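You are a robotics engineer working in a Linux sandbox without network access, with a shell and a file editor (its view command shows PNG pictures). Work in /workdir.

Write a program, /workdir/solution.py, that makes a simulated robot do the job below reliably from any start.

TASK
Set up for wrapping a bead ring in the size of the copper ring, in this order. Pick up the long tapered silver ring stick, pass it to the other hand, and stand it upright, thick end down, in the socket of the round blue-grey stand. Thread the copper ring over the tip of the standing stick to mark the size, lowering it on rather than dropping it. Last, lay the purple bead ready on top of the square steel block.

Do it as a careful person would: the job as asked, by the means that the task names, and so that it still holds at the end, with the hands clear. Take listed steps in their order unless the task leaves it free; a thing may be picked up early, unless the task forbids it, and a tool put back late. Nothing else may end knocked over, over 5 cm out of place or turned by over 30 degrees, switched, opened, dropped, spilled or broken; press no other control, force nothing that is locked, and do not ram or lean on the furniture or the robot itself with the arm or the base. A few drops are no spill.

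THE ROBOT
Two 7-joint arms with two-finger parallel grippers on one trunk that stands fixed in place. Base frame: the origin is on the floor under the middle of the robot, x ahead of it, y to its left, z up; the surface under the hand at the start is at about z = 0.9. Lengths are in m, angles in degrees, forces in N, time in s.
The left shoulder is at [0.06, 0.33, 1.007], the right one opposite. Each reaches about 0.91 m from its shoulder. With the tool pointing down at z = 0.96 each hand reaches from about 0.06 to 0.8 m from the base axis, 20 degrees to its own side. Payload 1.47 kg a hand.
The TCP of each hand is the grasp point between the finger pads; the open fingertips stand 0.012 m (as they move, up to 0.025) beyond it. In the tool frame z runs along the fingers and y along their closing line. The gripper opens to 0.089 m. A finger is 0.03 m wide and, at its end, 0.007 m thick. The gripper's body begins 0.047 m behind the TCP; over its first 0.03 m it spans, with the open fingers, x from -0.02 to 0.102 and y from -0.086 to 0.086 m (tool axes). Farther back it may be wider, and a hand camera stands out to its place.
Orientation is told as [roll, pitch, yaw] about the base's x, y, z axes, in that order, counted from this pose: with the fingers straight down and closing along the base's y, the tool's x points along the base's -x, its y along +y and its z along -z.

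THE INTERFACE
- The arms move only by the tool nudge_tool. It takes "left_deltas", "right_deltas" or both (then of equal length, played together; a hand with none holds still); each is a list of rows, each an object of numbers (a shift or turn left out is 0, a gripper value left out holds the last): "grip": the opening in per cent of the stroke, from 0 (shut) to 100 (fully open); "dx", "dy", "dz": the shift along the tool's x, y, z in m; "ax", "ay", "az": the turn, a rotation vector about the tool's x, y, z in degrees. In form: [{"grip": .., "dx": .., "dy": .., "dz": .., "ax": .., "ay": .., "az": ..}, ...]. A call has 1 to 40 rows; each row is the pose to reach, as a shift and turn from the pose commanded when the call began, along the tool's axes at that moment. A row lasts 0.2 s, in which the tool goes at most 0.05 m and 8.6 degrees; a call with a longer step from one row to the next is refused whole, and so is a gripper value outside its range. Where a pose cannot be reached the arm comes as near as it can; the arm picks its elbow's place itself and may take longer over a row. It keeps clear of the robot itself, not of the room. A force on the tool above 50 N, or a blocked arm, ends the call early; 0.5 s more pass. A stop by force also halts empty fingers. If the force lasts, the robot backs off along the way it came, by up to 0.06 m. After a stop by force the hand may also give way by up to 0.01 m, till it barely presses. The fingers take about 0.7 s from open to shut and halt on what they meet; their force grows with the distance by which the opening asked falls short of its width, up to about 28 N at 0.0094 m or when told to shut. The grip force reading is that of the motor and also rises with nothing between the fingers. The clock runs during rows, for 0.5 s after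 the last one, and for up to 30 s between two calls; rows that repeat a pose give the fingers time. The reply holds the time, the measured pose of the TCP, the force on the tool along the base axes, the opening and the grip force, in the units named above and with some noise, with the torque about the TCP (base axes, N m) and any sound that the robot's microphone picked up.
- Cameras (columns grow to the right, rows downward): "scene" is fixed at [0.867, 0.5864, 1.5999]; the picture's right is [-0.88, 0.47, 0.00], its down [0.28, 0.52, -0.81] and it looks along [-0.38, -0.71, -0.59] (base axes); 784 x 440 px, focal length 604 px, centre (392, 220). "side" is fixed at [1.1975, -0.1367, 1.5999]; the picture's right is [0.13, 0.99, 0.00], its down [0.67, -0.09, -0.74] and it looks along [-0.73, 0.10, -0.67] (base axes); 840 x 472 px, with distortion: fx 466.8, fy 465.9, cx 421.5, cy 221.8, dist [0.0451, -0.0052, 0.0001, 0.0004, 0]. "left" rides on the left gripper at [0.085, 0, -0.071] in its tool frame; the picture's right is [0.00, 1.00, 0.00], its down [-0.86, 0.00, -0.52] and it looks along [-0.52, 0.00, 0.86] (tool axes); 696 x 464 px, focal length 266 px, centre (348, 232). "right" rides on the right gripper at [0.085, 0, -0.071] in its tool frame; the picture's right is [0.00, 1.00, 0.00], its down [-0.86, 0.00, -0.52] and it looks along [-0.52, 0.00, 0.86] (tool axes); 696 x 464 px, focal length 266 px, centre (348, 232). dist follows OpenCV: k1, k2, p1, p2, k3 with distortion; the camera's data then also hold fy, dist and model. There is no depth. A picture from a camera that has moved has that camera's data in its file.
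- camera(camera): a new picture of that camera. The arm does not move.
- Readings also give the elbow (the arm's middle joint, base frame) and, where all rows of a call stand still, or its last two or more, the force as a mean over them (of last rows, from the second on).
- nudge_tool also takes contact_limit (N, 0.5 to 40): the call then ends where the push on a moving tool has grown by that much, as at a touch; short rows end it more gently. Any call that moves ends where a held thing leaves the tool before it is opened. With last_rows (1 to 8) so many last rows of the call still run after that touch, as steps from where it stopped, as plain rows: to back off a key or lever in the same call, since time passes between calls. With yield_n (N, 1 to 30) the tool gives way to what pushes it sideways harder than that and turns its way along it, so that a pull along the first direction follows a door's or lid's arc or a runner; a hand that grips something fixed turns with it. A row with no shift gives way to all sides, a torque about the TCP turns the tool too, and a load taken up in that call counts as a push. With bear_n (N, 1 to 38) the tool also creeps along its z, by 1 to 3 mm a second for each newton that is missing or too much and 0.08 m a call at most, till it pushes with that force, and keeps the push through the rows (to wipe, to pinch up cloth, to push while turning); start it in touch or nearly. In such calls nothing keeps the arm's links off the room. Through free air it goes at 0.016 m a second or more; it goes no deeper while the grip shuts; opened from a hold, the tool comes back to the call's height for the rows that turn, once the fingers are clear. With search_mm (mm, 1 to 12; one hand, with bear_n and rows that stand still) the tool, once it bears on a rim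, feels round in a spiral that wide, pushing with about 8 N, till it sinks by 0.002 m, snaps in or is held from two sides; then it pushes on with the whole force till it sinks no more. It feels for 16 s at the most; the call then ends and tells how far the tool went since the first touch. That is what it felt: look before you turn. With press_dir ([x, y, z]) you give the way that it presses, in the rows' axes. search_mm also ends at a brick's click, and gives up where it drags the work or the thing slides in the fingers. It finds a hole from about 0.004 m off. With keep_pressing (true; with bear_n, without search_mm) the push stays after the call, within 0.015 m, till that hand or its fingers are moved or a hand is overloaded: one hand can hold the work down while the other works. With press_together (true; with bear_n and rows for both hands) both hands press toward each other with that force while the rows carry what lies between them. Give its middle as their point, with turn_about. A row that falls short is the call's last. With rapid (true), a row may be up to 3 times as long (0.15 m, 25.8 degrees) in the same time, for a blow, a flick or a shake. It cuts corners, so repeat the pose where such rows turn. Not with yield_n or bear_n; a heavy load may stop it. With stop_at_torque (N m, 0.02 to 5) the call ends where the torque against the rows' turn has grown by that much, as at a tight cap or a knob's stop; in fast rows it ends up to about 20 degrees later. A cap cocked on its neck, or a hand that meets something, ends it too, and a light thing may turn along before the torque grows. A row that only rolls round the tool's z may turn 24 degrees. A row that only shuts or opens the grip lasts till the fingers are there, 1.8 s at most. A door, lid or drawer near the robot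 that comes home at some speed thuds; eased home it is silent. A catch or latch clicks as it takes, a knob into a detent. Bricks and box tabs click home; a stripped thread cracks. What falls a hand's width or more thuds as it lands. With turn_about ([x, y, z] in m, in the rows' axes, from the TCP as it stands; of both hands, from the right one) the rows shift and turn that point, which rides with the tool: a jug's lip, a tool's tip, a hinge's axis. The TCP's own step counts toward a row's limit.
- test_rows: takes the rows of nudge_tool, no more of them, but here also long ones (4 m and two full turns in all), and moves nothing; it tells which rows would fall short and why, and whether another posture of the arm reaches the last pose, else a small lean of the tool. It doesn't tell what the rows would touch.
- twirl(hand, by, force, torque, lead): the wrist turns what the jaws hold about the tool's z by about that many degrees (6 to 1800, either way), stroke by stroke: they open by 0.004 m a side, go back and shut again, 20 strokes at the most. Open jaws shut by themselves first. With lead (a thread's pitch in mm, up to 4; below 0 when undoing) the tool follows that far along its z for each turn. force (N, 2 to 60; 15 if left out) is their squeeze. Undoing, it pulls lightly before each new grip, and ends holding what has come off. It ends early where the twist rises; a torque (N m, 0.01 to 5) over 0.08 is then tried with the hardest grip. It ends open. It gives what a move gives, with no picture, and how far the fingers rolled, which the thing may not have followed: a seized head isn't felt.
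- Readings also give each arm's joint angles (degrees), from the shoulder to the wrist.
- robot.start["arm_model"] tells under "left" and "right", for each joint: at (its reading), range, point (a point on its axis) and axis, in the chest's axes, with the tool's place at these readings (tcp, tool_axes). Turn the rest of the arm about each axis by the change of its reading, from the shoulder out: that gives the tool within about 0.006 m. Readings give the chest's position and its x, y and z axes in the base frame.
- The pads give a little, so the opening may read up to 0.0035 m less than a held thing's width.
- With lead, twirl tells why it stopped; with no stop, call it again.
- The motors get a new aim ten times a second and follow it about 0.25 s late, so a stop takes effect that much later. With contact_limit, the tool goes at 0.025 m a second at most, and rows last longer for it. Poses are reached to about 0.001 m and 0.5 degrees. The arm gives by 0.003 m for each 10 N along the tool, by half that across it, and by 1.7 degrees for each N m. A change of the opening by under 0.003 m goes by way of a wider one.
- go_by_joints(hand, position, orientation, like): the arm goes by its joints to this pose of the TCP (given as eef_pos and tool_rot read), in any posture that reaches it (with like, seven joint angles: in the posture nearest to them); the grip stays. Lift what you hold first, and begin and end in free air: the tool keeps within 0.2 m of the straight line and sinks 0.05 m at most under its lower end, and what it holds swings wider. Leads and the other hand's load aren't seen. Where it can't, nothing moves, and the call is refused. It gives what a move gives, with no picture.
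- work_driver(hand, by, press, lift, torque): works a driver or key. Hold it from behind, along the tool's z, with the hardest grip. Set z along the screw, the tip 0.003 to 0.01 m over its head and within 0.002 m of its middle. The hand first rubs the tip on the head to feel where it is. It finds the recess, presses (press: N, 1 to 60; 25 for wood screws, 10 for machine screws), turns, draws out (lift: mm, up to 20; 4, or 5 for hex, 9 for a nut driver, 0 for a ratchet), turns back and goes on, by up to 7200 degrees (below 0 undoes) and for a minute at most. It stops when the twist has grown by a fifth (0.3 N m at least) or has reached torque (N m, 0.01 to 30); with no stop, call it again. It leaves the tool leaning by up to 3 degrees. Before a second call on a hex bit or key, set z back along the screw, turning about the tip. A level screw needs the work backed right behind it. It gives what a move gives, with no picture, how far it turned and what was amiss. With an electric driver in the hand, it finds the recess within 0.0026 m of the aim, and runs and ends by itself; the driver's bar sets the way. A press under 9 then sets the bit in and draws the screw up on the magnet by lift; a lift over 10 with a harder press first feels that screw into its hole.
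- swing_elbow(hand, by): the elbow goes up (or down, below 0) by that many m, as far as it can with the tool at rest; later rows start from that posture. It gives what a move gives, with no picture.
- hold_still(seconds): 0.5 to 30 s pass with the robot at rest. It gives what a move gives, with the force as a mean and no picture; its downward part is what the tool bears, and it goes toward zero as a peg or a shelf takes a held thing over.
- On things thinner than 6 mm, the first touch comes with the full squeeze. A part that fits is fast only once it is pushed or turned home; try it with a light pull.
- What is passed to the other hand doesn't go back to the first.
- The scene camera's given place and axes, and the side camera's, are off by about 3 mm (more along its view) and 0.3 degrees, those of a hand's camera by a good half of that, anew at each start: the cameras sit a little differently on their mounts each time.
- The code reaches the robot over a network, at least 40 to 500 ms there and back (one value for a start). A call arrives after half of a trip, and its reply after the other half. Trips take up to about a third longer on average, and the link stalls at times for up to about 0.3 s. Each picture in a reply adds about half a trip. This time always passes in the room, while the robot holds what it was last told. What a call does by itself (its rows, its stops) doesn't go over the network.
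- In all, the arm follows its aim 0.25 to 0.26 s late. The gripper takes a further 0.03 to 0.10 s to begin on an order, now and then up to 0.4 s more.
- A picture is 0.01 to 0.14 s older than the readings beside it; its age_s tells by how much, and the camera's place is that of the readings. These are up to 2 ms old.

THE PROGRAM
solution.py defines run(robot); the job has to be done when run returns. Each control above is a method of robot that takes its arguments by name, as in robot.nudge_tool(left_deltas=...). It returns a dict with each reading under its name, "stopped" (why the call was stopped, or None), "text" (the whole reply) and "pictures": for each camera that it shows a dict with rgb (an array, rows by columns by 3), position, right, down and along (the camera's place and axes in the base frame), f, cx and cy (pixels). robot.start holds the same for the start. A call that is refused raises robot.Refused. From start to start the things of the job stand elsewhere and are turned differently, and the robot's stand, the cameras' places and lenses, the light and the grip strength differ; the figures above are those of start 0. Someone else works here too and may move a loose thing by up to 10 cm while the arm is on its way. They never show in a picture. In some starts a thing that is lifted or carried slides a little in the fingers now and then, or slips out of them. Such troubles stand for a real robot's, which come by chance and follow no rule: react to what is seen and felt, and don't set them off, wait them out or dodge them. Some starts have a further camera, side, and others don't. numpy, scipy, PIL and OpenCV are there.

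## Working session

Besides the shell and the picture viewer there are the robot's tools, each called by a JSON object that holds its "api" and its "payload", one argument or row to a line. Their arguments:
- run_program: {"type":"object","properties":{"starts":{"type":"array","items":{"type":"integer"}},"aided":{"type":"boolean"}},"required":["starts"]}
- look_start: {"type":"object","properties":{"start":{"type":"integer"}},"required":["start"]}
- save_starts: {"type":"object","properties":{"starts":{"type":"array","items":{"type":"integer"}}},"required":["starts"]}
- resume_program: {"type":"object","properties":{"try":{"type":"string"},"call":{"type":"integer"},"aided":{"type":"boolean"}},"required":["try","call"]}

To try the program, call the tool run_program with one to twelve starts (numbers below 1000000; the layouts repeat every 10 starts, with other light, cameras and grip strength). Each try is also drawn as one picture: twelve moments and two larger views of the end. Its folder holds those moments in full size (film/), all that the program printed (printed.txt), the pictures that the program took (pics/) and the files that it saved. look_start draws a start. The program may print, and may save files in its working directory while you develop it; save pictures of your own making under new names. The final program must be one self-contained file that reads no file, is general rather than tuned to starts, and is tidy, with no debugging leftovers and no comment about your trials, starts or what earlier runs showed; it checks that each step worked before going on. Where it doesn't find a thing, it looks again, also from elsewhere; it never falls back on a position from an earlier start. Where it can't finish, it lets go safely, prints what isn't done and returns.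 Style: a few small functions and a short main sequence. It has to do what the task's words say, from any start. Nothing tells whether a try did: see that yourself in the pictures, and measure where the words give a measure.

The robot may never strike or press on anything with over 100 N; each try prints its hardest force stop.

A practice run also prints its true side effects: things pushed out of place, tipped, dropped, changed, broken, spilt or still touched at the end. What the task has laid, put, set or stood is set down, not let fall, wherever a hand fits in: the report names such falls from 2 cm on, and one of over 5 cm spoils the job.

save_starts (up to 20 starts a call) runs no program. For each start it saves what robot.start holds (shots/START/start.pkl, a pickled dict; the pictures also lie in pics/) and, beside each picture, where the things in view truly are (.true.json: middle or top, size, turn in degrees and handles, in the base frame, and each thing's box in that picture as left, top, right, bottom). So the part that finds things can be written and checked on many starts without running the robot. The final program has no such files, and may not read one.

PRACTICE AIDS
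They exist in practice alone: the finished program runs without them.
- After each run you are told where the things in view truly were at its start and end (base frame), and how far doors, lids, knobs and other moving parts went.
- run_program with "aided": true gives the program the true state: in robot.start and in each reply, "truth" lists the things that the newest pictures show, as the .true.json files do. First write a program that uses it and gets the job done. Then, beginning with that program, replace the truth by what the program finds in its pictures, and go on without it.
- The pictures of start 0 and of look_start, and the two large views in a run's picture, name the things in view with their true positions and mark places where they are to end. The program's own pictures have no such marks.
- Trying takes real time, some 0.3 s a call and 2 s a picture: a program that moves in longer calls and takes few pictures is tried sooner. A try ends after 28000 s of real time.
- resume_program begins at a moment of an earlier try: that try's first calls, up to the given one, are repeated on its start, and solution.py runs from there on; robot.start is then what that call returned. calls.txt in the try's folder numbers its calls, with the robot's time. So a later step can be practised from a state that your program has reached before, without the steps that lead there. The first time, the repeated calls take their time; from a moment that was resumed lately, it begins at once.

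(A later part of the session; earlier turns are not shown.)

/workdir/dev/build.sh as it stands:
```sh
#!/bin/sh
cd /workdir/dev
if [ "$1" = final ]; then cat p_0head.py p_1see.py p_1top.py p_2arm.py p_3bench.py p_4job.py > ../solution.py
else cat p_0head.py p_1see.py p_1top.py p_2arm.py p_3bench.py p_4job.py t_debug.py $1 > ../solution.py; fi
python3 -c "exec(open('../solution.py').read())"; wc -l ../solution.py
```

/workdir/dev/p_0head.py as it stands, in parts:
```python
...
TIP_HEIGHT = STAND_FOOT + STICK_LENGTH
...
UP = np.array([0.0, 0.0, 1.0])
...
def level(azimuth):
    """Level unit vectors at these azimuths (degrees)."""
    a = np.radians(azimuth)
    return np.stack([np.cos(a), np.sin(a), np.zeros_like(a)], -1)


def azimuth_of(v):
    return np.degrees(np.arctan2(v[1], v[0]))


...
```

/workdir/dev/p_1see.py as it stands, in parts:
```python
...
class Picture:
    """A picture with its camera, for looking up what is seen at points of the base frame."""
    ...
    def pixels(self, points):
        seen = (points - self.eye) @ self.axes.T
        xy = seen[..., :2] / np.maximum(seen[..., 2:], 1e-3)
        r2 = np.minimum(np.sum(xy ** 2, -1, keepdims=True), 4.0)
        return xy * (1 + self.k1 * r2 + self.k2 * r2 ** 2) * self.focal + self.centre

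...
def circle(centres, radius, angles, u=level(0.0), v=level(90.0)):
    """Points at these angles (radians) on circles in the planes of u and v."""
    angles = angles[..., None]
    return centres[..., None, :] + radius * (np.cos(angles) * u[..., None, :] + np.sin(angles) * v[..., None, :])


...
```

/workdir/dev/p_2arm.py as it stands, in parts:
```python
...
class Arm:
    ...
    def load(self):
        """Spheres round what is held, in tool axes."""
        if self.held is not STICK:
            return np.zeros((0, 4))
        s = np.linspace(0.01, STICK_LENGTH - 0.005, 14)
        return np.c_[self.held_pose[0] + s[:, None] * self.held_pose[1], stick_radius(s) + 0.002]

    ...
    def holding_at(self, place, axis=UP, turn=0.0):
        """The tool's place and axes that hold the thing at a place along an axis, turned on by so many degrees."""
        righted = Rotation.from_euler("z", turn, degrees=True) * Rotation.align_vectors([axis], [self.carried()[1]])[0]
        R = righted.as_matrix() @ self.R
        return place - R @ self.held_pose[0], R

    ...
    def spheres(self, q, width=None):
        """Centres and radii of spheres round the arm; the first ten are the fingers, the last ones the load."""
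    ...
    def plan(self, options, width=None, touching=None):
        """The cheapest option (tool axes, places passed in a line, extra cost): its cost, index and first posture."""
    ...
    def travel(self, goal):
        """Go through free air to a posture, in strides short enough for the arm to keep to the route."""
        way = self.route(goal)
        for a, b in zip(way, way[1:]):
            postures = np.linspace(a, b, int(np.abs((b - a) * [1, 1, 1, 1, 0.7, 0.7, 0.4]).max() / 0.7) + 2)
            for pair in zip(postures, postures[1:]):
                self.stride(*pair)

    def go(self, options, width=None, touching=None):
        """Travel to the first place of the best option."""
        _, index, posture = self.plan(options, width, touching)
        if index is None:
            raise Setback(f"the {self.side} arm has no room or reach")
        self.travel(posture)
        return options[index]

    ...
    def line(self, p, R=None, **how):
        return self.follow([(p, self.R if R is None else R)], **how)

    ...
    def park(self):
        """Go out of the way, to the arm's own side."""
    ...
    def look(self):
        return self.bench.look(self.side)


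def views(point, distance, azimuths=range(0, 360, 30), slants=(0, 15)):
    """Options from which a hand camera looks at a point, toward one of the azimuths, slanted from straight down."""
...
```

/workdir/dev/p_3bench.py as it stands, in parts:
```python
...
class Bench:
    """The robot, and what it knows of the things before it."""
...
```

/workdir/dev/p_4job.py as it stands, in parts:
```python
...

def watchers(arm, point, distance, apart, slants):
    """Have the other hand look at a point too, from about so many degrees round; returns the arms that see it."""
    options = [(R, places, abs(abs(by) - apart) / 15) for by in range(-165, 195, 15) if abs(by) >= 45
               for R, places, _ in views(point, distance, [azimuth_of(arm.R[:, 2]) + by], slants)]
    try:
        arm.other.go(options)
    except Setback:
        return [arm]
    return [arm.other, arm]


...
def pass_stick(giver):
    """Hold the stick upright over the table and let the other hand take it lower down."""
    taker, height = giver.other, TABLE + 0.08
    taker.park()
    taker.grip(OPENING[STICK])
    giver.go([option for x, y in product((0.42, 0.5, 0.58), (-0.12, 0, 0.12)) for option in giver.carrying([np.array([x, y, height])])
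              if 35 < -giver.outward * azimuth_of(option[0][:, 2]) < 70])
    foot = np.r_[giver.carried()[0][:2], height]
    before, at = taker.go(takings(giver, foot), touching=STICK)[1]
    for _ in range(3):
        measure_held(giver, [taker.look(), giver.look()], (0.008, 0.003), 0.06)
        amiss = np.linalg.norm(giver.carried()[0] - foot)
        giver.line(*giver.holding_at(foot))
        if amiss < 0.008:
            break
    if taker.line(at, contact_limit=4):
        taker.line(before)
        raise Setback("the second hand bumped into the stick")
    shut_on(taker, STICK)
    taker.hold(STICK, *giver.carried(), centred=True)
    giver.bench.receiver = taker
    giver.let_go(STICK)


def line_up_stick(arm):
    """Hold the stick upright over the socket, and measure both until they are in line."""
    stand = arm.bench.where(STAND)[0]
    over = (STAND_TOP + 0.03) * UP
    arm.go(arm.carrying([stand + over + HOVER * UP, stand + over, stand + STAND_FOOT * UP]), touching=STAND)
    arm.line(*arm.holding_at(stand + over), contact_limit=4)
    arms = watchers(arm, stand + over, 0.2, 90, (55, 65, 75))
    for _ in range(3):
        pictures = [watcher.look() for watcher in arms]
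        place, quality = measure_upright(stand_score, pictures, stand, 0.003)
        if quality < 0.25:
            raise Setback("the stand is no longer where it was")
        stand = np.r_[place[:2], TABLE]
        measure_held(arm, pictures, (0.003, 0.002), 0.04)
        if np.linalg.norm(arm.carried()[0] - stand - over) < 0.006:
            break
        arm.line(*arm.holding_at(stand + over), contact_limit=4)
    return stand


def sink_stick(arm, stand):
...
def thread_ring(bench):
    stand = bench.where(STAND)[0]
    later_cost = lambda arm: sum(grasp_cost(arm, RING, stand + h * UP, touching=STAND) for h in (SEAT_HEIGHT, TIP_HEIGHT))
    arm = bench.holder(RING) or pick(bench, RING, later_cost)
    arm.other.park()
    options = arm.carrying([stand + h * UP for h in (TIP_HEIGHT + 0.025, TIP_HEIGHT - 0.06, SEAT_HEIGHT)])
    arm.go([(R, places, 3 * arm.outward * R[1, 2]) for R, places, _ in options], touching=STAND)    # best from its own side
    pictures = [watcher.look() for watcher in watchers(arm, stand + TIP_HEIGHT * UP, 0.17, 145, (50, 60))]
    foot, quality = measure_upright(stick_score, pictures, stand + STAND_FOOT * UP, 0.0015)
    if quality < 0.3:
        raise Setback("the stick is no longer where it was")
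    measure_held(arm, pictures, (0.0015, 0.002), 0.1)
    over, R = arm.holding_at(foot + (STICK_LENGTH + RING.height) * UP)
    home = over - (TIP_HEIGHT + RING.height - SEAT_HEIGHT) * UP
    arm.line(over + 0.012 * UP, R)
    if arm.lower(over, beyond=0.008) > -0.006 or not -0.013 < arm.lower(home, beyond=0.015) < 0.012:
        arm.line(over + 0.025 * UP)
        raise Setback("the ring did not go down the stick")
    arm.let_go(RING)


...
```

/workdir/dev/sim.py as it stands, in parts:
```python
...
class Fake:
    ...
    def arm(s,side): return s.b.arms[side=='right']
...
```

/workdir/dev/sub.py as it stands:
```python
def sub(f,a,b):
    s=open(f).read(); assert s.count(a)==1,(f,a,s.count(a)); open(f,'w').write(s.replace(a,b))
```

```bash
cd /workdir/dev; ./lg '025_start4003' 44 55 f | cut -c1-240; sed -n 100,112p ../runs/025_start4003/log.txt | cut -c1-420; cat sim.py | head -70; ls ../runs/025_start4003 ../runs/025_start4003/film
```

```text
 44 nudge l t111.2 [0.5381, -0.0456, 1.1346] [3.1, -76.7, -63.9] F [0.04, 0.3, 0.15] w 0.0549 q [ 13 -5 20 120 111 30 61]
 plan left go park cost 0.6 0.8s
 45 go_by l t114.7 [0.5806, 0.1262, 1.2421] [58.8, -44.6, -129.4] F [-0.4, 0.0, -0.1] w 0.0549 q [ 0 -11 5 109 71 57 53]
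 46 go_by l t116.5 [0.4941, 0.3945, 1.2386] [33.4, -13.7, -116.7] F [-0.4, -1.1, -0.8] w 0.0549 q [-14 -16 -9 99 31 84 44]
 47 go_by l t118.5 [0.1991, 0.6193, 1.25] [0.1, -0.2, -90.2] F [0.5, 0.9, 0.8] w 0.0549 q [-30 -21 -22 88 -8 112 35]
 plan right go line_up_stick cost 0.7 0.6s
 REFUSED go_by_joints {'hand': 'right', 'position': [0.61, 0.187, 1.185], 'orientation': [-44.762, -67.888, 76.649], 'like': [71.365, 25.018, -40.006, 86.486, -61.445, -0.109, -118.158]} it found no way there; nothing moved
 48 go_by r t120.9 [0.6355, 0.0203, 1.1392] [-32.3, -64.4, 65.8] F [0.1, -0.5, -2.3] w 0.0251 q [ 67 14 -51 104 -77 -17 -113]
 49 go_by r t122.3 [0.6106, 0.1851, 1.1855] [-44.9, -68.1, 76.7] F [0.3, -0.4, -1.7] w 0.0251 q [ 71 25 -40 87 -63 0 -117]
 50 go_by r t124.2 [0.3984, 0.4267, 1.1384] [0.0, -60.0, 38.9] F [1.0, -0.7, -1.7] w 0.0251 q [ 76 45 -10 50 -37 37 -127]
 51 nudge r t128.6 [0.3945, 0.4292, 1.0764] [0.0, -60.1, 39.1] F [-0.03, -0.07, -2.45] w 0.0251 q [ 79 46 -17 60 -39 28 -119]
 plan left go watchers cost 0.5 0.8s
 52 go_by l t133.1 [0.2784, 0.5581, 1.0918] [38.2, 5.0, -170.7] F [-0.6, 0.0, -1.3] w 0.0549 q [-41 -12 -22 111 22 108 -53]
 53 go_by l t135.9 [0.3259, 0.5218, 1.0041] [-0.3, 75.2, 128.8] F [-0.4, -0.3, 0.5] w 0.0549 q [ -46 -2 -29 135 53 103 -142]
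 54 camera left
 55 camera right
FIT line_up_stick.upright stand_score q 0.33 origin [0.4002 0.4302 0.8998] d [ 0.2 -0.8 -0.2] axis [-0.001 0. 1. ] was [0. 0. 1.] mid
FIT line_up_stick.held stick_score q 0.79 origin [0.3979 0.4339 0.9892] d [-0.2 1.6 -0.2] axis [ 0.02 -0.01 1. ] was [0. 0. 1.] mid [0.4008 0.4324 1.1342]
FIT line_up_stick.held stick_score q 0.41 origin [0.3981 0.4337 0.9759] d [ -0. 1.4 -13.5] axis [ 0.013 -0.002 1. ] was [0. 0. 1.] mid [0.4 0.4335 1.1209]
FIT line_up_stick.held stick_score q 0.55 origin [0.3984 0.434 0.9609] d [ 0.3 1.7 -28.6] axis [-0.106 -0.098 0.99 ] was [0. 0. 1.] mid [0.3831 0.4198 1.1043]
  59 nudge r t168.3 [0.3963, 0.4247, 1.0255] [-2.3, -60.8, 41.0] F [-1.09, 0.29, -2.11] w 0.0251 q [  82   47  -21   66  -45   23 -110]  
  60 nudge r t176.3 [0.3961, 0.4257, 0.9989] [-1.6, -61.2, 40.8] F [-0.73, 1.48, 5.37] w 0.0251 q [  82   49  -23   67  -48   20 -105]  
  61 nudge r t179.8 [0.3961, 0.4257, 0.9989] [-1.6, -61.2, 40.8] F [-0.06, 0.1, 0.1] w 0.0556 q [  82   49  -23   67  -48   20 -105]  
  62 nudge r t181.6 [0.3823, 0.4125, 1.0013] [-2.5, -60.6, 41.6] F [0.6, 0.5, 0.0] w 0.0556 q [  85   45  -24   73  -51   19 -103]  ['right hand out of reach, approached as far as the arm can: row 2 (row 2: the arm would meet the othe']
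  plan left <lambda> watch cost 0.1 0.5s
  plan right <lambda> watch cost 0.4 0.3s
  plan left go watch cost 0.1 0.5s
  REFUSED go_by_joints {'hand': 'left', 'position': [0.328, 0.556, 1.063], 'orientation': [-0.0, 85.0, 120.0], 'like': [-46.741, 11.673, -31.156, 116.387, 56.634, 125.471, -142.176]} it found no way there; nothing moved
  REFUSED go_by_joints {'hand': 'left', 'position': [0.328, 0.54, 1.035], 'orientation': [0.708, 80.192, 125.597], 'like': [-46.271, 4.786, -30.128, 125.543, 54.917, 114.386, -141.988]} it found no way there; nothing moved
  REFUSED go_by_joints {'hand': 'left', 'position': [0.327, 0.531, 1.02], 'orientation': [0.476, 77.691, 127.549], 'like': [-46.035, 1.343, -29.614, 130.122, 54.059, 108.843, -141.894]} it found no way there; nothing moved
  63 nudge l t185.4 [0.3259, 0.522, 1.0057] [0.0, 75.2, 129.0] F [-0.9, 1.6, 0.7] w 0.0549 q [ -46   -2  -29  134   53  104 -142] stopped in row 2 (left hand): the arm was blocked (arm near the other arm); the commanded pose is now the measured one ['stops so far: 1']
SETBACK the left arm was stopped on its way
  plan left go park cost 0.3 0.8s
import sys,pickle,glob,time,io,contextlib,os
os.environ['OMP_NUM_THREADS']='1'; os.environ['OPENBLAS_NUM_THREADS']='1'
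for f in ('p_0head.py','p_1see.py','p_1top.py','p_2arm.py','p_3bench.py','p_4job.py'): exec(open(f).read())
np.set_printoptions(precision=3,suppress=True,linewidth=170)
START=pickle.load(open('../shots/0/start.pkl','rb'))
if not os.path.exists('clutter.pkl'):
    r=pickle.load(open('../runs/022_start200/rec.pkl','rb'))[0]
    pics=[Picture(*pickle.load(open('../runs/022_start200/'+t,'rb'))) for t in r['pics']]
    known=[(x,-.086,.0125,0) for x in np.arange(.59,.885,.01)]+[(.35,.08,.045,0),(.362,.162,.012,0),(.206,-.213,.008,0),(.586,-.002,.044,0)]
    pickle.dump(clutter_posts(pics,known),open('clutter.pkl','wb'))
CL=pickle.load(open('clutter.pkl','rb'))
T={}
class Fake:
    class Refused(Exception): pass
    start=START
    def setq(s,arm,q):
        (p,),(R,)=arm.forward(q[None])[:2]
        return {f'{arm.side}_eef_pos':p,f'{arm.side}_tool_rot':Rotation.from_matrix(R@FINGERS_DOWN).as_euler('xyz',degrees=True),f'{arm.side}_joint angles':np.degrees(q),'stopped':None}
    def arm(s,side): return s.b.arms[side=='right']
    def camera(s,camera): return {}
    def go_by_joints(s,hand,position,orientation,like): return s.setq(s.arm(hand),np.radians(like))
    def nudge_tool(s,left_deltas=None,right_deltas=None,**kw):
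        arm=s.arm('left' if left_deltas else 'right'); rows=left_deltas or right_deltas; q=arm.q[None]
        if 'grip' in rows[-1]:
            w=rows[-1]['grip']/100*STROKE
            if w<.008: w={.055:.022,.04:.0225,.032:.011}[round(arm.width,3)]
            return {f'{arm.side}_gripper_width':w,'stopped':None}
        for r in rows:
            p=arm.p+arm.R@[r['dx'],r['dy'],r['dz']]; R=arm.R@Rotation.from_rotvec([r['ax'],r['ay'],r['az']],degrees=True).as_matrix()
            q,ok=arm.inverse(p,R,q,6)
        if not ok[0]: T['log'].append(f'short:{arm.side}:{sys._getframe(4).f_code.co_name}/{sys._getframe(5).f_code.co_name}')
        return s.setq(arm,q[0])
class Pic:
    def __init__(s,eye): s.eye=eye
camera_shift=lambda *a: np.zeros(3)
Bench.picture=lambda s,c: Pic(next((a.p+a.R@CAMERA_AT for a in s.arms if a.side==c),np.zeros(3)))
def best_match(thing,pictures,centre,reach,turns=None):
    if thing is BEAD and np.isscalar(reach) and reach<.04: return (1 if T['done'].get(BEAD) else 0),centre,0
    return 1,*T[thing]
slide_to_band=lambda p,place,turn: place
def clutter_posts(p,known):
    c=CL+[*T['off'],0,0]; return c[apart_from(c,np.array(known)+[0,0,.01,0])]
def fit_pose(match,pictures,origin,axis,pivot,spread):
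    if match is ring_score and sys._getframe(1).f_code.co_name=='<lambda>': return origin,axis,1.*bool(T['done'].get(RING))
    return origin,axis,1.5
def lower(self,p,force=2,beyond=.005):
    self.line(p)
    return -.008 if beyond==.008 and self.held is RING else 0.
Arm.lower=lower
def sink_stick(arm,stand):
    side = level(azimuth_of(arm.R[:, 1] * np.sign(arm.R[:, 1] @ (stand - arm.other.p))))
    arm.line(*arm.holding_at(stand+.06*UP,unit(UP+.18*side))); arm.line(*arm.holding_at(stand+.012*UP)); return .048
_lg=Arm.let_go
def let_go(self,thing):
    if self.held is thing and thing is not STICK:
        p=self.carried()[0]
        if p[2]>TABLE+.015: T['done'][thing]=True
        else: T[thing]=(np.r_[p[:2],TABLE],0.); T['log'].append('putdown')
    _lg(self,thing)
Arm.let_go=let_go
def _sb(self,msg):
    Exception.__init__(self,msg); f=sys._getframe(1); names=[]
    while f and len(names)<4: names.append(f.f_code.co_name); f=f.f_back
    if 'overview' not in names: T['log'].append(msg.split()[1][0]+':'+'/'.join(names))
Setback.__init__=_sb
_init=Bench.__init__
def init(s,robot): robot.b=s; _init(s,robot)
Bench.__init__=init
def layout(seed):
    g=np.random.default_rng(seed)
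../runs/025_start4003:
calls.txt
film
film.png
log.txt
pics
printed.txt
rec.pkl
s000_left.pkl
s000_right.pkl
s004_scene.pkl
s005_side.pkl
s008_left.pkl
s011_right.pkl
s014_left.pkl
s017_right.pkl
s025_left.pkl
s038_right.pkl
s039_left.pkl
s054_left.pkl
s055_right.pkl
s069_scene.pkl
s070_side.pkl
s073_left.pkl
s076_right.pkl
s079_left.pkl
s082_right.pkl
s087_scene.pkl
s088_side.pkl
s090_left.pkl
s093_right.pkl
s095_right.pkl
s098_right.pkl
s101_scene.pkl
s102_side.pkl
s105_left.pkl
s107_right.pkl
s110_left.pkl
s112_right.pkl
s117_left.pkl
s123_left.pkl
s135_right.pkl
s136_left.pkl
s145_left.pkl
s156_left.pkl
s164_left.pkl
s171_left.pkl
solution.py

../runs/025_start4003/film:
00_0s.png
01_19s.png
02_49s.png
03_70s.png
04_99s.png
05_129s.png
06_180s.png
07_225s.png
08_269s.png
09_304s.png
10_386s.png
11_461s.png
```

```bash
cd /workdir/dev; cat > gap.py <<'E'
import sys,re,glob,pickle
for f in ('p_0head.py','p_1see.py','p_1top.py','p_2arm.py','p_3bench.py','p_4job.py'): exec(open(f).read())
np.set_printoptions(precision=3,suppress=True,linewidth=170)
START=pickle.load(open('../shots/0/start.pkl','rb'))
class R: start=START
camera_shift=lambda *a: np.zeros(3)
Bench.picture=lambda s,c: None
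b=Bench(R); L,Rr=b.arms
rows=[]
for run in sorted(sum((glob.glob(f'../runs/{p}') for p in sys.argv[1:]),[])):
    q={'l':None,'r':None}; w={'l':.088,'r':.088}; best=[]
    for l in open(run+'/log.txt'):
        m=re.match(r'  (\d+) (\w+) ([lr]) t.* w ([\d.]+) q \[([^\]]*)\](.*)',l)
        if not m: continue
        q[m[3]]=np.radians(np.array(m[5].split(),float)); w[m[3]]=float(m[4])
        if q['l'] is None or q['r'] is None: continue
        a,ra=L.spheres(q['l'][None],w['l']); c,rc=Rr.spheres(q['r'][None],w['r'])
        d=np.linalg.norm(a[0][:,None]-c[0],axis=-1)-ra[:,None]-rc
        i,j=np.unravel_index(d.argmin(),d.shape)
        dd=d.copy(); dd[:20,:20]=1; k,n=np.unravel_index(dd.argmin(),d.shape)
        best.append((dd[k,n],m[1],k,n,d[i,j],i,j,'othe' in m[6]))
    best.sort()
    print(run.split('/')[-1],' | '.join('%.3f@%s(%d,%d) all %.3f(%d,%d) %s'%x for x in best[:1]),[(x[1],round(x[0],3),int(x[2]),int(x[3]),round(x[4],3)) for x in best if x[-1]])
E
python3 gap.py '025_*' '022_*' '024_*' '023_*'
```

```text
022_start1088 0.138@43(30,1) all -0.012(11,7) False []
022_start1199 0.143@40(8,27) all 0.058(1,3) False []
022_start200 0.079@62(20,16) all 0.058(2,2) False []
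022_start2202 0.149@42(30,1) all -0.008(11,7) False []
022_start311 0.141@41(13,27) all 0.004(11,7) False []
022_start3306 0.151@45(13,27) all -0.005(11,7) False []
022_start422 0.142@70(20,13) all 0.142(20,13) False []
022_start533 0.048@68(26,16) all 0.048(26,16) False []
022_start644 0.142@42(30,1) all -0.009(11,5) False []
022_start755 0.122@108(17,20) all 0.122(17,20) False []
022_start866 0.145@41(30,1) all -0.011(11,7) False []
022_start977 0.142@43(30,1) all -0.014(11,5) False []
023_start60 0.146@43(13,27) all -0.002(11,7) False []
023_start61 0.062@96(16,20) all 0.062(16,20) False []
023_start62 0.125@42(30,1) all 0.019(17,3) False []
023_start63 0.062@97(21,30) all 0.062(21,30) False []
023_start64 0.144@41(30,1) all -0.015(11,5) False []
023_start65 0.103@94(9,27) all 0.024(1,11) False []
023_start66 0.142@44(30,1) all -0.006(11,7) False []
023_start67 0.092@123(16,20) all 0.092(16,20) False []
023_start68 0.146@75(30,1) all -0.006(11,7) False []
023_start69 0.034@246(22,19) all 0.034(22,19) False []
024_start61 0.260@143(28,20) all 0.260(28,20) False []
024_start69 0.250@157(9,20) all 0.250(9,20) False []
024_start70 0.055@41(19,20) all 0.055(19,20) False []
024_start73 0.322@58(26,20) all 0.322(26,20) False []
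024_start75 0.076@221(19,20) all 0.076(19,20) False []
024_start77 0.094@120(20,0) all 0.094(20,0) False []
025_start4000 0.119@104(17,20) all 0.119(17,20) False []
025_start4001 0.097@60(30,9) all 0.021(11,1) False []
025_start4002 0.143@41(30,1) all -0.010(11,5) False []
025_start4003 0.041@94(22,19) all 0.041(22,19) False [('62', np.float64(0.052), 20, 16, np.float64(0.035)), ('63', np.float64(0.052), 20, 16, np.float64(0.036))]
025_start4004 0.142@42(30,1) all 0.004(11,3) False []
025_start4005 0.059@65(20,16) all 0.059(20,16) False []
025_start4006 0.135@43(30,1) all -0.001(11,7) False []
025_start4007 0.099@58(30,9) all 0.023(11,1) False []
025_start4008 0.077@65(20,16) all 0.049(2,2) False []
025_start4009 0.096@58(30,9) all 0.021(11,1) False []
```

View /workdir/runs/025_start4003/film/06_180s.png

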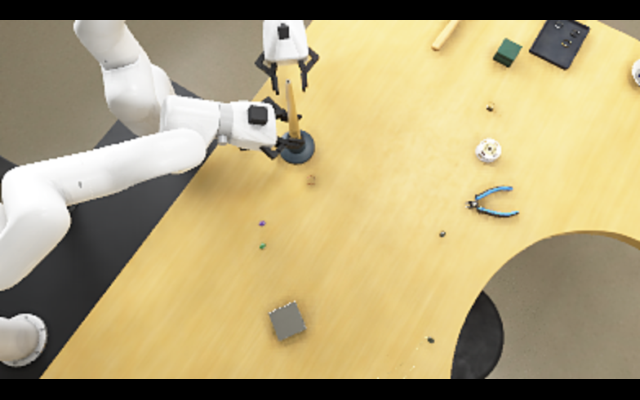

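```bash
cd /workdir/dev; cp p_4job.py old/p_4job_c4.py; python3 - <<'E'
from sub import sub
sub('p_4job.py','''def watchers(arm, point, distance, apart, slants):
    """Have the other hand look at a point too, from about so many degrees round; returns the arms that see it."""
    options = [(R, places, abs(abs(by) - apart) / 15) for by in range(-165, 195, 15) if abs(by) >= 45
               for R, places, _ in views(point, distance, [azimuth_of(arm.R[:, 2]) + by], slants)]
    try:
        arm.other.go(options)
    except Setback:
        return [arm]
    return [arm.other, arm]
''','''def both_look(arm, point, distance, apart, slants):
    """Pictures of a point by this hand and, if it can get there, by the other one from about so many degrees round."""
    options = [(R, places, abs(abs(by) - apart) / 15) for by in range(-165, 195, 15) if abs(by) >= 45
               for R, places, _ in views(point, distance, [azimuth_of(arm.R[:, 2]) + by], slants)]
    posture = arm.other.plan(options)[2]
    if posture is None:
        return [arm.look()]
    arm.other.travel(posture)
    pictures = [arm.other.look()]
    arm.other.park()
    return pictures + [arm.look()]
''')
sub('p_4job.py','''    arm.line(*arm.holding_at(stand + over), contact_limit=4)
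    arms = watchers(arm, stand + over, 0.2, 90, (55, 65, 75))
    for _ in range(3):
        pictures = [watcher.look() for watcher in arms]
''','''    for _ in range(3):
        arm.line(*arm.holding_at(stand + over), contact_limit=4)
        pictures = both_look(arm, stand + over, 0.2, 90, (55, 65, 75))
''')
sub('p_4job.py','''            break
        arm.line(*arm.holding_at(stand + over), contact_limit=4)
    return stand
''','''            break
    return stand
''')
sub('p_4job.py','''    side = level(azimuth_of(arm.R[:, 1] * np.sign(arm.R[:, 1] @ (stand - arm.other.p))))
''','''    side = level(azimuth_of(arm.R[:, 1]))
''')
sub('p_4job.py','''    pictures = [watcher.look() for watcher in watchers(arm, stand + TIP_HEIGHT * UP, 0.17, 145, (50, 60))]
''','''    pictures = both_look(arm, stand + TIP_HEIGHT * UP, 0.17, 145, (50, 60))
''')
sub('sim.py','level(azimuth_of(arm.R[:, 1] * np.sign(arm.R[:, 1] @ (stand - arm.other.p))))','level(azimuth_of(arm.R[:, 1]))')
E
sed -n 70,120p sim.py; nproc; for r in ../runs/025_*; do echo $r; grep -A3 "FIT line_up_stick.held" $r/log.txt | grep "nudge" | head -1 | cut -c1-130;  grep -B12 "FIT line_up_stick.upright" $r/log.txt | grep "nudge" | tail -1 | cut -c1-130; done
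```

```text
    g=np.random.default_rng(seed)
    off=np.array([g.choice([0,.05]),g.choice([-.35,-.25,-.15,-.05,0,.05,.15,.25,.35])]); stand=np.array([.35,.08])+off
    while True:
        ring=stand+[-.02,.12]+g.uniform(-1,1,2)*[.13,.19]; bead=stand+[-.03,-.18]+g.uniform(-1,1,2)*[.13,.19]; block=stand+[.2,-.16]+g.uniform(-1,1,2)*[.12,.2]
        P=[stand,ring,bead,block]; stick=np.array([.737,-.086])+off
        if min(np.linalg.norm(a-b) for i,a in enumerate(P) for b in P[:i])>.08 and np.linalg.norm(block-stand)>.1 and (abs(block[1]-stick[1])>.06 or block[0]<stick[0]-.19): break
    T.clear(); T.update({'off':off,'log':[],'done':{},STICK:(np.r_[stick,.9],180.),STAND:(np.r_[stand,.9],0.),RING:(np.r_[ring,.9],0.),BEAD:(np.r_[bead,.9],g.uniform(0,180)),BLOCK:(np.r_[block,.9],g.uniform(0,90))})
if __name__=='__main__':
  for seed in eval(sys.argv[1]):
    layout(seed); d=' '.join(f"{t.name.split()[-1]}({T[t][0][0]:.2f},{T[t][0][1]:.2f})" for t in (STAND,RING,BEAD,BLOCK)); t=time.time(); o=io.StringIO()
    with contextlib.redirect_stdout(o): run(Fake())
    print(seed,'FAIL' if 'Not done' in o.getvalue() else 'ok',d,'%ds'%(time.time()-t),list(dict.fromkeys(T['log'])),flush=True)
2
../runs/025_start4000
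  56 nudge l t143.0 [0.361, 0.087, 1.0736] [-19.6, -59.5, -57.6] F [0.16, -0.01, -2.06] w 0.0242 q [  49  -13  -45  136 -115  -58 
  50 nudge l t115.3 [0.3491, 0.0822, 1.0758] [-0.6, -60.0, -74.7] F [0.18, -0.08, -2.43] w 0.0242 q [  48  -21  -40  139 -119  -49
../runs/025_start4001
  56 nudge l t135.9 [0.4083, -0.0616, 1.0712] [-22.0, -58.7, -50.8] F [-0.06, 0.14, -2.36] w 0.0246 q [ 18 -18  22 136  87  36  92
  49 nudge l t115.9 [0.3995, -0.0629, 1.0772] [-0.1, -60.4, -69.9] F [0.27, -0.08, -2.24] w 0.0246 q [ 19 -21  25 137  89  28  85]
../runs/025_start4002
  58 nudge l t149.1 [0.3615, 0.0856, 1.0709] [-20.2, -59.7, -72.5] F [0.02, 0.18, -2.52] w 0.0245 q [ 107  -30  -89  120 -142  -55
  54 nudge r t138.2 [0.2027, 0.0356, 1.0821] [-0.4, 74.7, 178.8] F [-0.01, 0.01, 0.15] w 0.0549 q [ 69 -16  33 135 -64  87 122]  
../runs/025_start4003
  56 nudge r t156.4 [0.4031, 0.4181, 1.0707] [17.8, -59.5, 24.0] F [-0.02, -0.07, -2.48] w 0.0251 q [  78   42  -18   68  -40   18
  51 nudge r t128.6 [0.3945, 0.4292, 1.0764] [0.0, -60.1, 39.1] F [-0.03, -0.07, -2.45] w 0.0251 q [  79   46  -17   60  -39   28 
../runs/025_start4004
  53 nudge l t127.4 [0.4002, 0.033, 1.0818] [-0.3, -59.9, -84.6] F [-0.05, 0.08, -2.59] w 0.0237 q [  56    3  -48  120 -108  -65 
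  53 nudge l t127.4 [0.4002, 0.033, 1.0818] [-0.3, -59.9, -84.6] F [-0.05, 0.08, -2.59] w 0.0237 q [  56    3  -48  120 -108  -65 
../runs/025_start4005
  55 nudge l t130.8 [0.3612, 0.0834, 1.0703] [-19.9, -59.1, -83.5] F [0.28, -0.05, -2.14] w 0.0254 q [ 12 -19  -4 136  59  84  75]
  48 nudge l t109.0 [0.3508, 0.0835, 1.0754] [-0.1, -60.4, -100.7] F [-0.22, -0.02, -2.41] w 0.0254 q [ 12 -26  -3 141  61  79  68
../runs/025_start4006
  57 nudge l t143.0 [0.3611, 0.0815, 1.0716] [-20.7, -60.4, -66.7] F [0.16, 0.04, -2.02] w 0.0241 q [  60   -1  -58  129 -112  -71
  53 nudge r t131.9 [0.2033, 0.0137, 1.0657] [-2.4, 73.9, -178.8] F [0.8, -0.2, 0.3] w 0.055 q [ 50 -32  48 145 -56  69 117]  ['ri
../runs/025_start4007
  54 nudge l t132.0 [0.4096, -0.0614, 1.0706] [-19.7, -58.2, -53.2] F [0.06, -0.19, -2.04] w 0.0254 q [ 19 -17  21 135  85  35  93
  47 nudge l t111.2 [0.3989, -0.0642, 1.0774] [-0.1, -60.3, -70.2] F [-0.02, 0.17, -2.55] w 0.0254 q [ 20 -20  24 137  88  28  86]
../runs/025_start4008
  59 nudge l t153.7 [0.3636, 0.0834, 1.0699] [-17.0, -58.7, -85.2] F [0.18, 0.27, -2.33] w 0.0254 q [  4 -20   3 136  61  84  74] 
  52 nudge l t131.2 [0.3492, 0.0862, 1.0765] [-0.3, -59.8, -99.6] F [-0.13, 0.15, -2.33] w 0.0254 q [  4 -28   3 141  62  81  68] 
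../runs/025_start4009
  54 nudge l t134.2 [0.4075, -0.0649, 1.0724] [-21.1, -59.6, -51.4] F [0.04, 0.12, -2.56] w 0.0241 q [ 26 -17  16 136  88  33  91]
  48 nudge l t114.0 [0.3999, -0.0675, 1.0785] [0.5, -60.1, -70.4] F [-0.2, 0.19, -2.39] w 0.0241 q [ 26 -19  19 136  86  25  86]  
```

```bash
cd /workdir/dev; python3 - <<'E'
from sub import sub
sub('p_4job.py','level(azimuth_of(arm.R[:, 1]))\n','level(azimuth_of(arm.outward * arm.R[:, 1]))\n')
sub('sim.py','level(azimuth_of(arm.R[:, 1]))','level(azimuth_of(arm.outward * arm.R[:, 1]))')
E
./build.sh; grep -c REFUSED ../runs/025_*/log.txt; grep -h "out of reach" ../runs/025_*/log.txt | cut -c1-330; (timeout 500 python3 sim.py 'range(100,106)' > s1.txt 2>&1 &) ; timeout 500 python3 sim.py 'range(106,112)'; sleep 20; cat s1.txt
```

```text
1135 ../solution.py
../runs/025_start4000/log.txt:1
../runs/025_start4001/log.txt:0
../runs/025_start4002/log.txt:7
../runs/025_start4003/log.txt:4
../runs/025_start4004/log.txt:0
../runs/025_start4005/log.txt:4
../runs/025_start4006/log.txt:6
../runs/025_start4007/log.txt:0
../runs/025_start4008/log.txt:3
../runs/025_start4009/log.txt:2
  119 nudge r t300.6 [0.7081, -0.1114, 0.9963] [-0.1, -0.9, 60.1] F [-0.9, 0.4, 0.1] w 0.0321 q [ 19  58  -3  25   3  97 138]  ['right hand out of reach, approached as far as the arm can: row 4 (row 4: the arm is stretched; short']
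  67 nudge r t182.2 [0.2075, 0.0808, 1.0573] [2.4, 83.9, -178.0] F [0.6, 0.1, -0.1] w 0.0549 q [ 68   1  37 130 -76  98 132]  ['right hand out of reach, approached as far as the arm can: row 1 (row 1: the arm would meet the robo']
  62 nudge r t181.6 [0.3823, 0.4125, 1.0013] [-2.5, -60.6, 41.6] F [0.6, 0.5, 0.0] w 0.0556 q [  85   45  -24   73  -51   19 -103]  ['right hand out of reach, approached as far as the arm can: row 2 (row 2: the arm would meet the othe']
  68 nudge r t171.1 [0.1679, 0.077, 1.0329] [-0.3, 74.9, 168.6] F [-0.2, -0.1, -0.3] w 0.0543 q [ 38  47  91 116 -85 142 145]  ['right hand out of reach, approached as far as the arm can: row 1 (row 1: the arm would meet the robo']
  53 nudge r t131.9 [0.2033, 0.0137, 1.0657] [-2.4, 73.9, -178.8] F [0.8, -0.2, 0.3] w 0.055 q [ 50 -32  48 145 -56  69 117]  ['right hand out of reach, approached as far as the arm can: row 6 (row 6: the arm would meet the robo']
  66 nudge r t175.1 [0.2062, 0.0806, 1.0592] [0.1, 84.4, -179.6] F [0.1, -0.8, -0.4] w 0.055 q [ 50   1  55 130 -76  98 132]  ['right hand out of reach, approached as far as the arm can: row 1 (row 1: the arm would meet the robo']
  68 nudge r t186.7 [0.207, 0.082, 1.0587] [-1.5, 84.0, 177.5] F [-0.3, -0.1, 0.5] w 0.0542 q [ 93   2  12 129 -75  98 132]  ['right hand out of reach, approached as far as the arm can: row 1 (row 1: the arm would meet the robo']
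106 ok stand(0.40,0.43) ring(0.30,0.48) bead(0.25,0.30) block(0.50,0.46) 60s []
107 ok stand(0.35,0.13) ring(0.46,0.12) bead(0.40,-0.15) block(0.48,-0.21) 69s []
108 ok stand(0.35,0.33) ring(0.23,0.64) bead(0.24,0.09) block(0.48,0.25) 62s []
109 ok stand(0.40,0.08) ring(0.47,0.30) bead(0.33,-0.06) block(0.53,-0.22) 55s []
110 ok stand(0.40,0.43) ring(0.38,0.63) bead(0.37,0.15) block(0.69,0.10) 45s []
111 ok stand(0.35,-0.17) ring(0.45,-0.15) bead(0.24,-0.41) block(0.60,-0.50) 42s []
100 ok stand(0.40,0.33) ring(0.49,0.52) bead(0.29,0.33) block(0.55,0.22) 64s []
101 ok stand(0.35,0.43) ring(0.29,0.66) bead(0.34,0.17) block(0.65,0.42) 66s []
102 ok stand(0.35,-0.17) ring(0.35,0.07) bead(0.27,-0.28) block(0.54,-0.17) 56s []
103 ok stand(0.40,-0.07) ring(0.29,-0.13) bead(0.45,-0.26) block(0.72,-0.42) 51s []
104 ok stand(0.40,0.33) ring(0.36,0.51) bead(0.45,-0.01) block(0.61,0.27) 48s []
105 ok stand(0.35,0.13) ring(0.34,0.29) bead(0.26,-0.03) block(0.61,-0.15) 46s []
```

```bash
cd /workdir/dev; grep -h "would meet the robo" ../runs/025_start4002/calls.txt ../runs/025_start4002/log.txt | cut -c1-400 | head -3; cat > refu.py <<'E'
import sys,re,glob,pickle,ast
for f in ('p_0head.py','p_1see.py','p_1top.py','p_2arm.py','p_3bench.py','p_4job.py'): exec(open(f).read())
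np.set_printoptions(precision=3,suppress=True,linewidth=170)
START=pickle.load(open('../shots/0/start.pkl','rb'))
class R: start=START
camera_shift=lambda *a: np.zeros(3)
Bench.picture=lambda s,c: None
b=Bench(R)
def near(side,q):
    c,r=b.arms[side[0]=='r'].spheres(np.radians(q)[None],.055); c=c[0]
    d=np.hypot(c[:,0],c[:,1])-r; k=d.argmin(); return d[k],k,c[k]
ok=[];bad=[]
for run in sorted(sum((glob.glob(f'../runs/{p}') for p in sys.argv[1:]),[])):
    for l in open(run+'/log.txt'):
        m=re.match(r'  (\d+) (\w+) ([lr]) t.* w ([\d.]+) q \[([^\]]*)\](.*)',l)
        if m: ok.append((*near(m[3],np.array(m[5].split(),float)),run[-9:],m[1],'robo' in m[6]))
        m=re.match(r'  REFUSED go_by_joints (\{.*\}) (.*)',l)
        if m: a=ast.literal_eval(m[1]); bad.append((*near(a['hand'],np.array(a['like'])),run[-9:],a['position'],m[2][:60]))
for x in sorted(ok,key=lambda x:x[0])[:25]: print('ok  %.3f'%x[0],*x[1:])
for x in sorted(bad,key=lambda x:x[0]): print('bad %.3f'%x[0],*x[1:])
E
python3 refu.py '025_*' '022_*'
```

```text
  67 nudge r t182.2 [0.2075, 0.0808, 1.0573] [2.4, 83.9, -178.0] F [0.6, 0.1, -0.1] w 0.0549 q [ 68   1  37 130 -76  98 132]  ['right hand out of reach, approached as far as the arm can: row 1 (row 1: the arm would meet the robo']
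ok  -0.056 30 [-0.002 -0.003  1.087] start4002 55 False
ok  -0.054 27 [ 0.    -0.006  1.241] _start200 52 False
ok  -0.053 31 [0.    0.007 1.131] start4008 56 False
ok  -0.053 28 [-0.007 -0.002  1.211] _start422 67 False
ok  -0.053 28 [0.003 0.007 1.207] start4002 65 False
ok  -0.052 27 [-0.005 -0.007  1.172] _start755 63 False
ok  -0.051 31 [0.002 0.009 1.136] _start200 53 False
ok  -0.050 28 [ 0.002 -0.01   1.203] start4006 64 False
ok  -0.050 27 [-0.003 -0.01   1.243] start4005 50 False
ok  -0.049 28 [ 0.002 -0.01   1.204] _start422 66 False
ok  -0.049 28 [-0.01   0.005  1.207] start4002 66 False
ok  -0.047 28 [-0.013 -0.003  1.21 ] start4006 65 False
ok  -0.044 28 [-0.015  0.004  1.213] start4006 66 True
ok  -0.044 27 [ 0.015 -0.006  1.277] start4008 55 False
ok  -0.044 28 [-0.015  0.004  1.214] start1088 64 False
ok  -0.044 30 [-0.013  0.01   1.139] start4005 51 False
ok  -0.043 27 [ 0.017 -0.     1.173] start4004 63 False
ok  -0.043 28 [-0.016  0.005  1.212] start4002 67 True
ok  -0.043 27 [0.    0.017 1.154] start1088 62 False
ok  -0.043 28 [-0.017 -0.     1.212] start2202 63 False
ok  -0.043 27 [-0.003  0.017  1.153] start2202 61 False
ok  -0.043 27 [-0.017 -0.003  1.226] start4002 54 False
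ok  -0.043 28 [-0.017  0.001  1.217] _start422 68 True
ok  -0.042 28 [-0.015  0.01   1.212] _start200 65 True
ok  -0.042 16 [ 0.011 -0.006  1.068] start2202 51 False
bad -0.042 28 [-0.017  0.005  1.213] start1088 [0.205, 0.081, 1.063] it found no way there; nothing moved
bad -0.042 28 [-0.017  0.005  1.213] start1088 [0.205, 0.081, 1.063] it found no way there; nothing moved
bad -0.042 28 [-0.017  0.005  1.213] start1088 [0.205, 0.081, 1.063] it found no way there; nothing moved
bad -0.041 27 [-0.019 -0.003  1.221] start4002 [0.2, 0.036, 1.081] it found no way there; nothing moved
bad -0.041 27 [-0.019 -0.003  1.221] start4002 [0.2, 0.036, 1.081] it found no way there; nothing moved
bad -0.041 27 [-0.019 -0.003  1.221] start4002 [0.2, 0.036, 1.081] it found no way there; nothing moved
bad -0.041 28 [-0.019  0.004  1.214] start4006 [0.205, 0.08, 1.063] it found no way there; nothing moved
bad -0.041 28 [-0.019  0.004  1.214] start4006 [0.205, 0.08, 1.063] it found no way there; nothing moved
bad -0.041 28 [-0.019  0.004  1.214] start4006 [0.205, 0.08, 1.063] it found no way there; nothing moved
bad -0.041 28 [-0.019  0.004  1.214] start2202 [0.205, 0.08, 1.063] it found no way there; nothing moved
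bad -0.041 28 [-0.019  0.004  1.214] start2202 [0.205, 0.08, 1.063] it found no way there; nothing moved
bad -0.041 28 [-0.019  0.004  1.214] start2202 [0.205, 0.08, 1.063] it found no way there; nothing moved
bad -0.041 28 [-0.019  0.004  1.213] _start422 [0.205, 0.08, 1.063] it found no way there; nothing moved
bad -0.041 28 [-0.019  0.004  1.213] _start422 [0.205, 0.08, 1.063] it found no way there; nothing moved
bad -0.041 28 [-0.019  0.004  1.213] _start422 [0.205, 0.08, 1.063] it found no way there; nothing moved
bad -0.040 28 [-0.019  0.004  1.213] _start200 [0.205, 0.08, 1.063] it found no way there; nothing moved
bad -0.040 28 [-0.019  0.004  1.213] _start200 [0.205, 0.08, 1.063] it found no way there; nothing moved
bad -0.040 28 [-0.019  0.004  1.213] _start200 [0.205, 0.08, 1.063] it found no way there; nothing moved
bad -0.040 28 [-0.019  0.004  1.213] start4008 [0.205, 0.08, 1.063] it found no way there; nothing moved
bad -0.040 28 [-0.019  0.004  1.213] start4008 [0.205, 0.08, 1.063] it found no way there; nothing moved
bad -0.040 28 [-0.019  0.004  1.213] start4008 [0.205, 0.08, 1.063] it found no way there; nothing moved
bad -0.040 28 [-0.02   0.004  1.213] start4002 [0.204, 0.08, 1.063] it found no way there; nothing moved
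bad -0.040 28 [-0.02   0.004  1.213] start4002 [0.204, 0.08, 1.063] it found no way there; nothing moved
bad -0.040 28 [-0.02   0.004  1.213] start4002 [0.204, 0.08, 1.063] it found no way there; nothing moved
bad -0.038 27 [-0.018  0.012  1.169] _start755 [0.216, 0.073, 1.067] it found no way there; nothing moved
bad -0.038 15 [0.015 0.005 1.109] _start422 [0.193, 0.021, 1.061] it found no way there; nothing moved
bad -0.038 15 [0.015 0.005 1.109] _start422 [0.193, 0.021, 1.061] it found no way there; nothing moved
bad -0.038 15 [0.015 0.005 1.109] _start422 [0.193, 0.021, 1.061] it found no way there; nothing moved
bad -0.038 15 [0.016 0.003 1.109] start4006 [0.194, 0.02, 1.061] it found no way there; nothing moved
bad -0.038 15 [0.016 0.003 1.109] start4006 [0.194, 0.02, 1.061] it found no way there; nothing moved
bad -0.038 15 [0.016 0.003 1.109] start4006 [0.194, 0.02, 1.061] it found no way there; nothing moved
bad -0.029 22 [-0.009 -0.029  1.23 ] start4005 [0.167, 0.078, 1.033] it found no way there; nothing moved
bad -0.018 30 [-0.042 -0.008  1.079] _start755 [0.205, 0.08, 1.063] it found no way there; nothing moved
bad -0.018 30 [-0.042 -0.008  1.079] _start755 [0.205, 0.08, 1.063] it found no way there; nothing moved
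bad -0.018 30 [-0.042 -0.008  1.079] _start755 [0.205, 0.08, 1.063] it found no way there; nothing moved
bad -0.013 22 [-0.027 -0.039  1.236] start4005 [0.145, 0.067, 1.042] it found no way there; nothing moved
bad -0.013 22 [-0.027 -0.039  1.236] start4005 [0.145, 0.067, 1.042] it found no way there; nothing moved
bad -0.013 22 [-0.027 -0.039  1.236] start4005 [0.145, 0.067, 1.042] it found no way there; nothing moved
bad 0.134 29 [ 0.119 -0.153  1.243] start4003 [0.61, 0.187, 1.185] it found no way there; nothing moved
bad 0.225 26 [0.085 0.272 1.301] start1199 [0.398, -0.066, 1.136] it found no way there; nothing moved
bad 0.230 29 [ 0.174 -0.232  1.268] start4009 [0.688, -0.089, 1.141] it found no way there; nothing moved
bad 0.230 29 [ 0.174 -0.232  1.268] start4009 [0.688, -0.089, 1.141] it found no way there; nothing moved
bad 0.277 20 [0.062 0.332 1.11 ] start4003 [0.327, 0.531, 1.02] it found no way there; nothing moved
bad 0.283 20 [0.066 0.336 1.109] start4003 [0.328, 0.54, 1.035] it found no way there; nothing moved
bad 0.292 8 [0.291 0.113 1.163] _start755 [0.348, 0.085, 1.138] it found no way there; nothing moved
bad 0.293 8 [0.293 0.11  1.161] start4000 [0.349, 0.083, 1.137] it found no way there; nothing moved
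bad 0.293 20 [0.074 0.345 1.107] start4003 [0.328, 0.556, 1.063] it found no way there; nothing moved
bad 0.294 8 [0.293 0.112 1.16 ] start3306 [0.349, 0.083, 1.136] it found no way there; nothing moved
bad 0.331 20 [0.054 0.387 1.092] _start755 [0.473, 0.065, 1.161] it found no way there; nothing moved
bad 0.338 20 [0.067 0.392 1.088] start4002 [0.486, 0.055, 1.165] it found no way there; nothing moved
```

View /workdir/start0/pics/000_side.png

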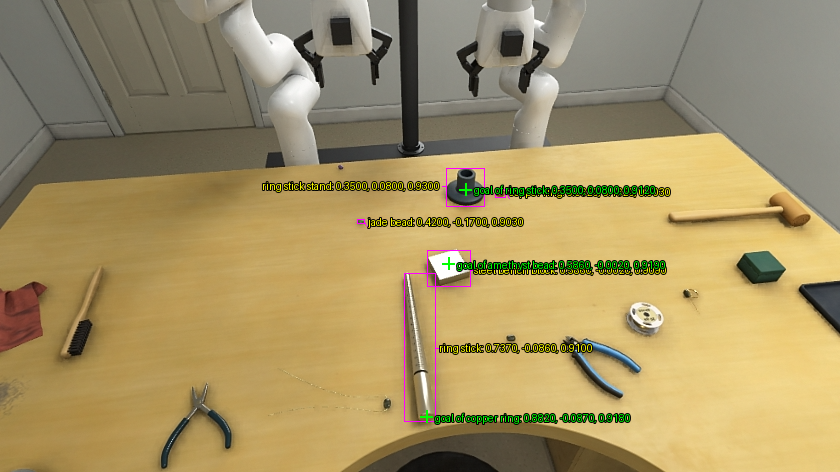

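```bash
cd /workdir/dev; cat > mast.py <<'E'
import pickle,numpy as np,cv2,glob
for f in ('p_0head.py','p_1see.py'): exec(open(f).read())
tiles=[]
for n in (0,1,3,5):
    S=pickle.load(open(f'../shots/{n}/start.pkl','rb'))
    print(n,S['chest position'])
    row=[]
    for cam in ('side','scene'):
        d=S['pictures'][cam]; P=Picture(d,(np.zeros((0,3)),np.zeros(0))); im=d['rgb'].copy()
        for x,c in ((-.1,(255,0,0)),(-.15,(0,255,0)),(-.2,(0,0,255))):
            for z in np.arange(.7,1.8,.05):
                u,v=P.pixels(np.array([x,0,z])); cv2.circle(im,(int(round(u)),int(round(v))),1,c,-1)
        row.append(cv2.resize(im,(840,472)))
    tiles.append(np.hstack(row))
cv2.imwrite('a.png',np.vstack(tiles[:3])[...,::-1])
E
python3 mast.py
```

```text
0 [0.0001, 0.0, 1.007]
1 [-0.0001, 0.0001, 1.0069]
3 [-0.0, 0.0, 1.0069]
5 [-0.0001, 0.0001, 1.0069]
```

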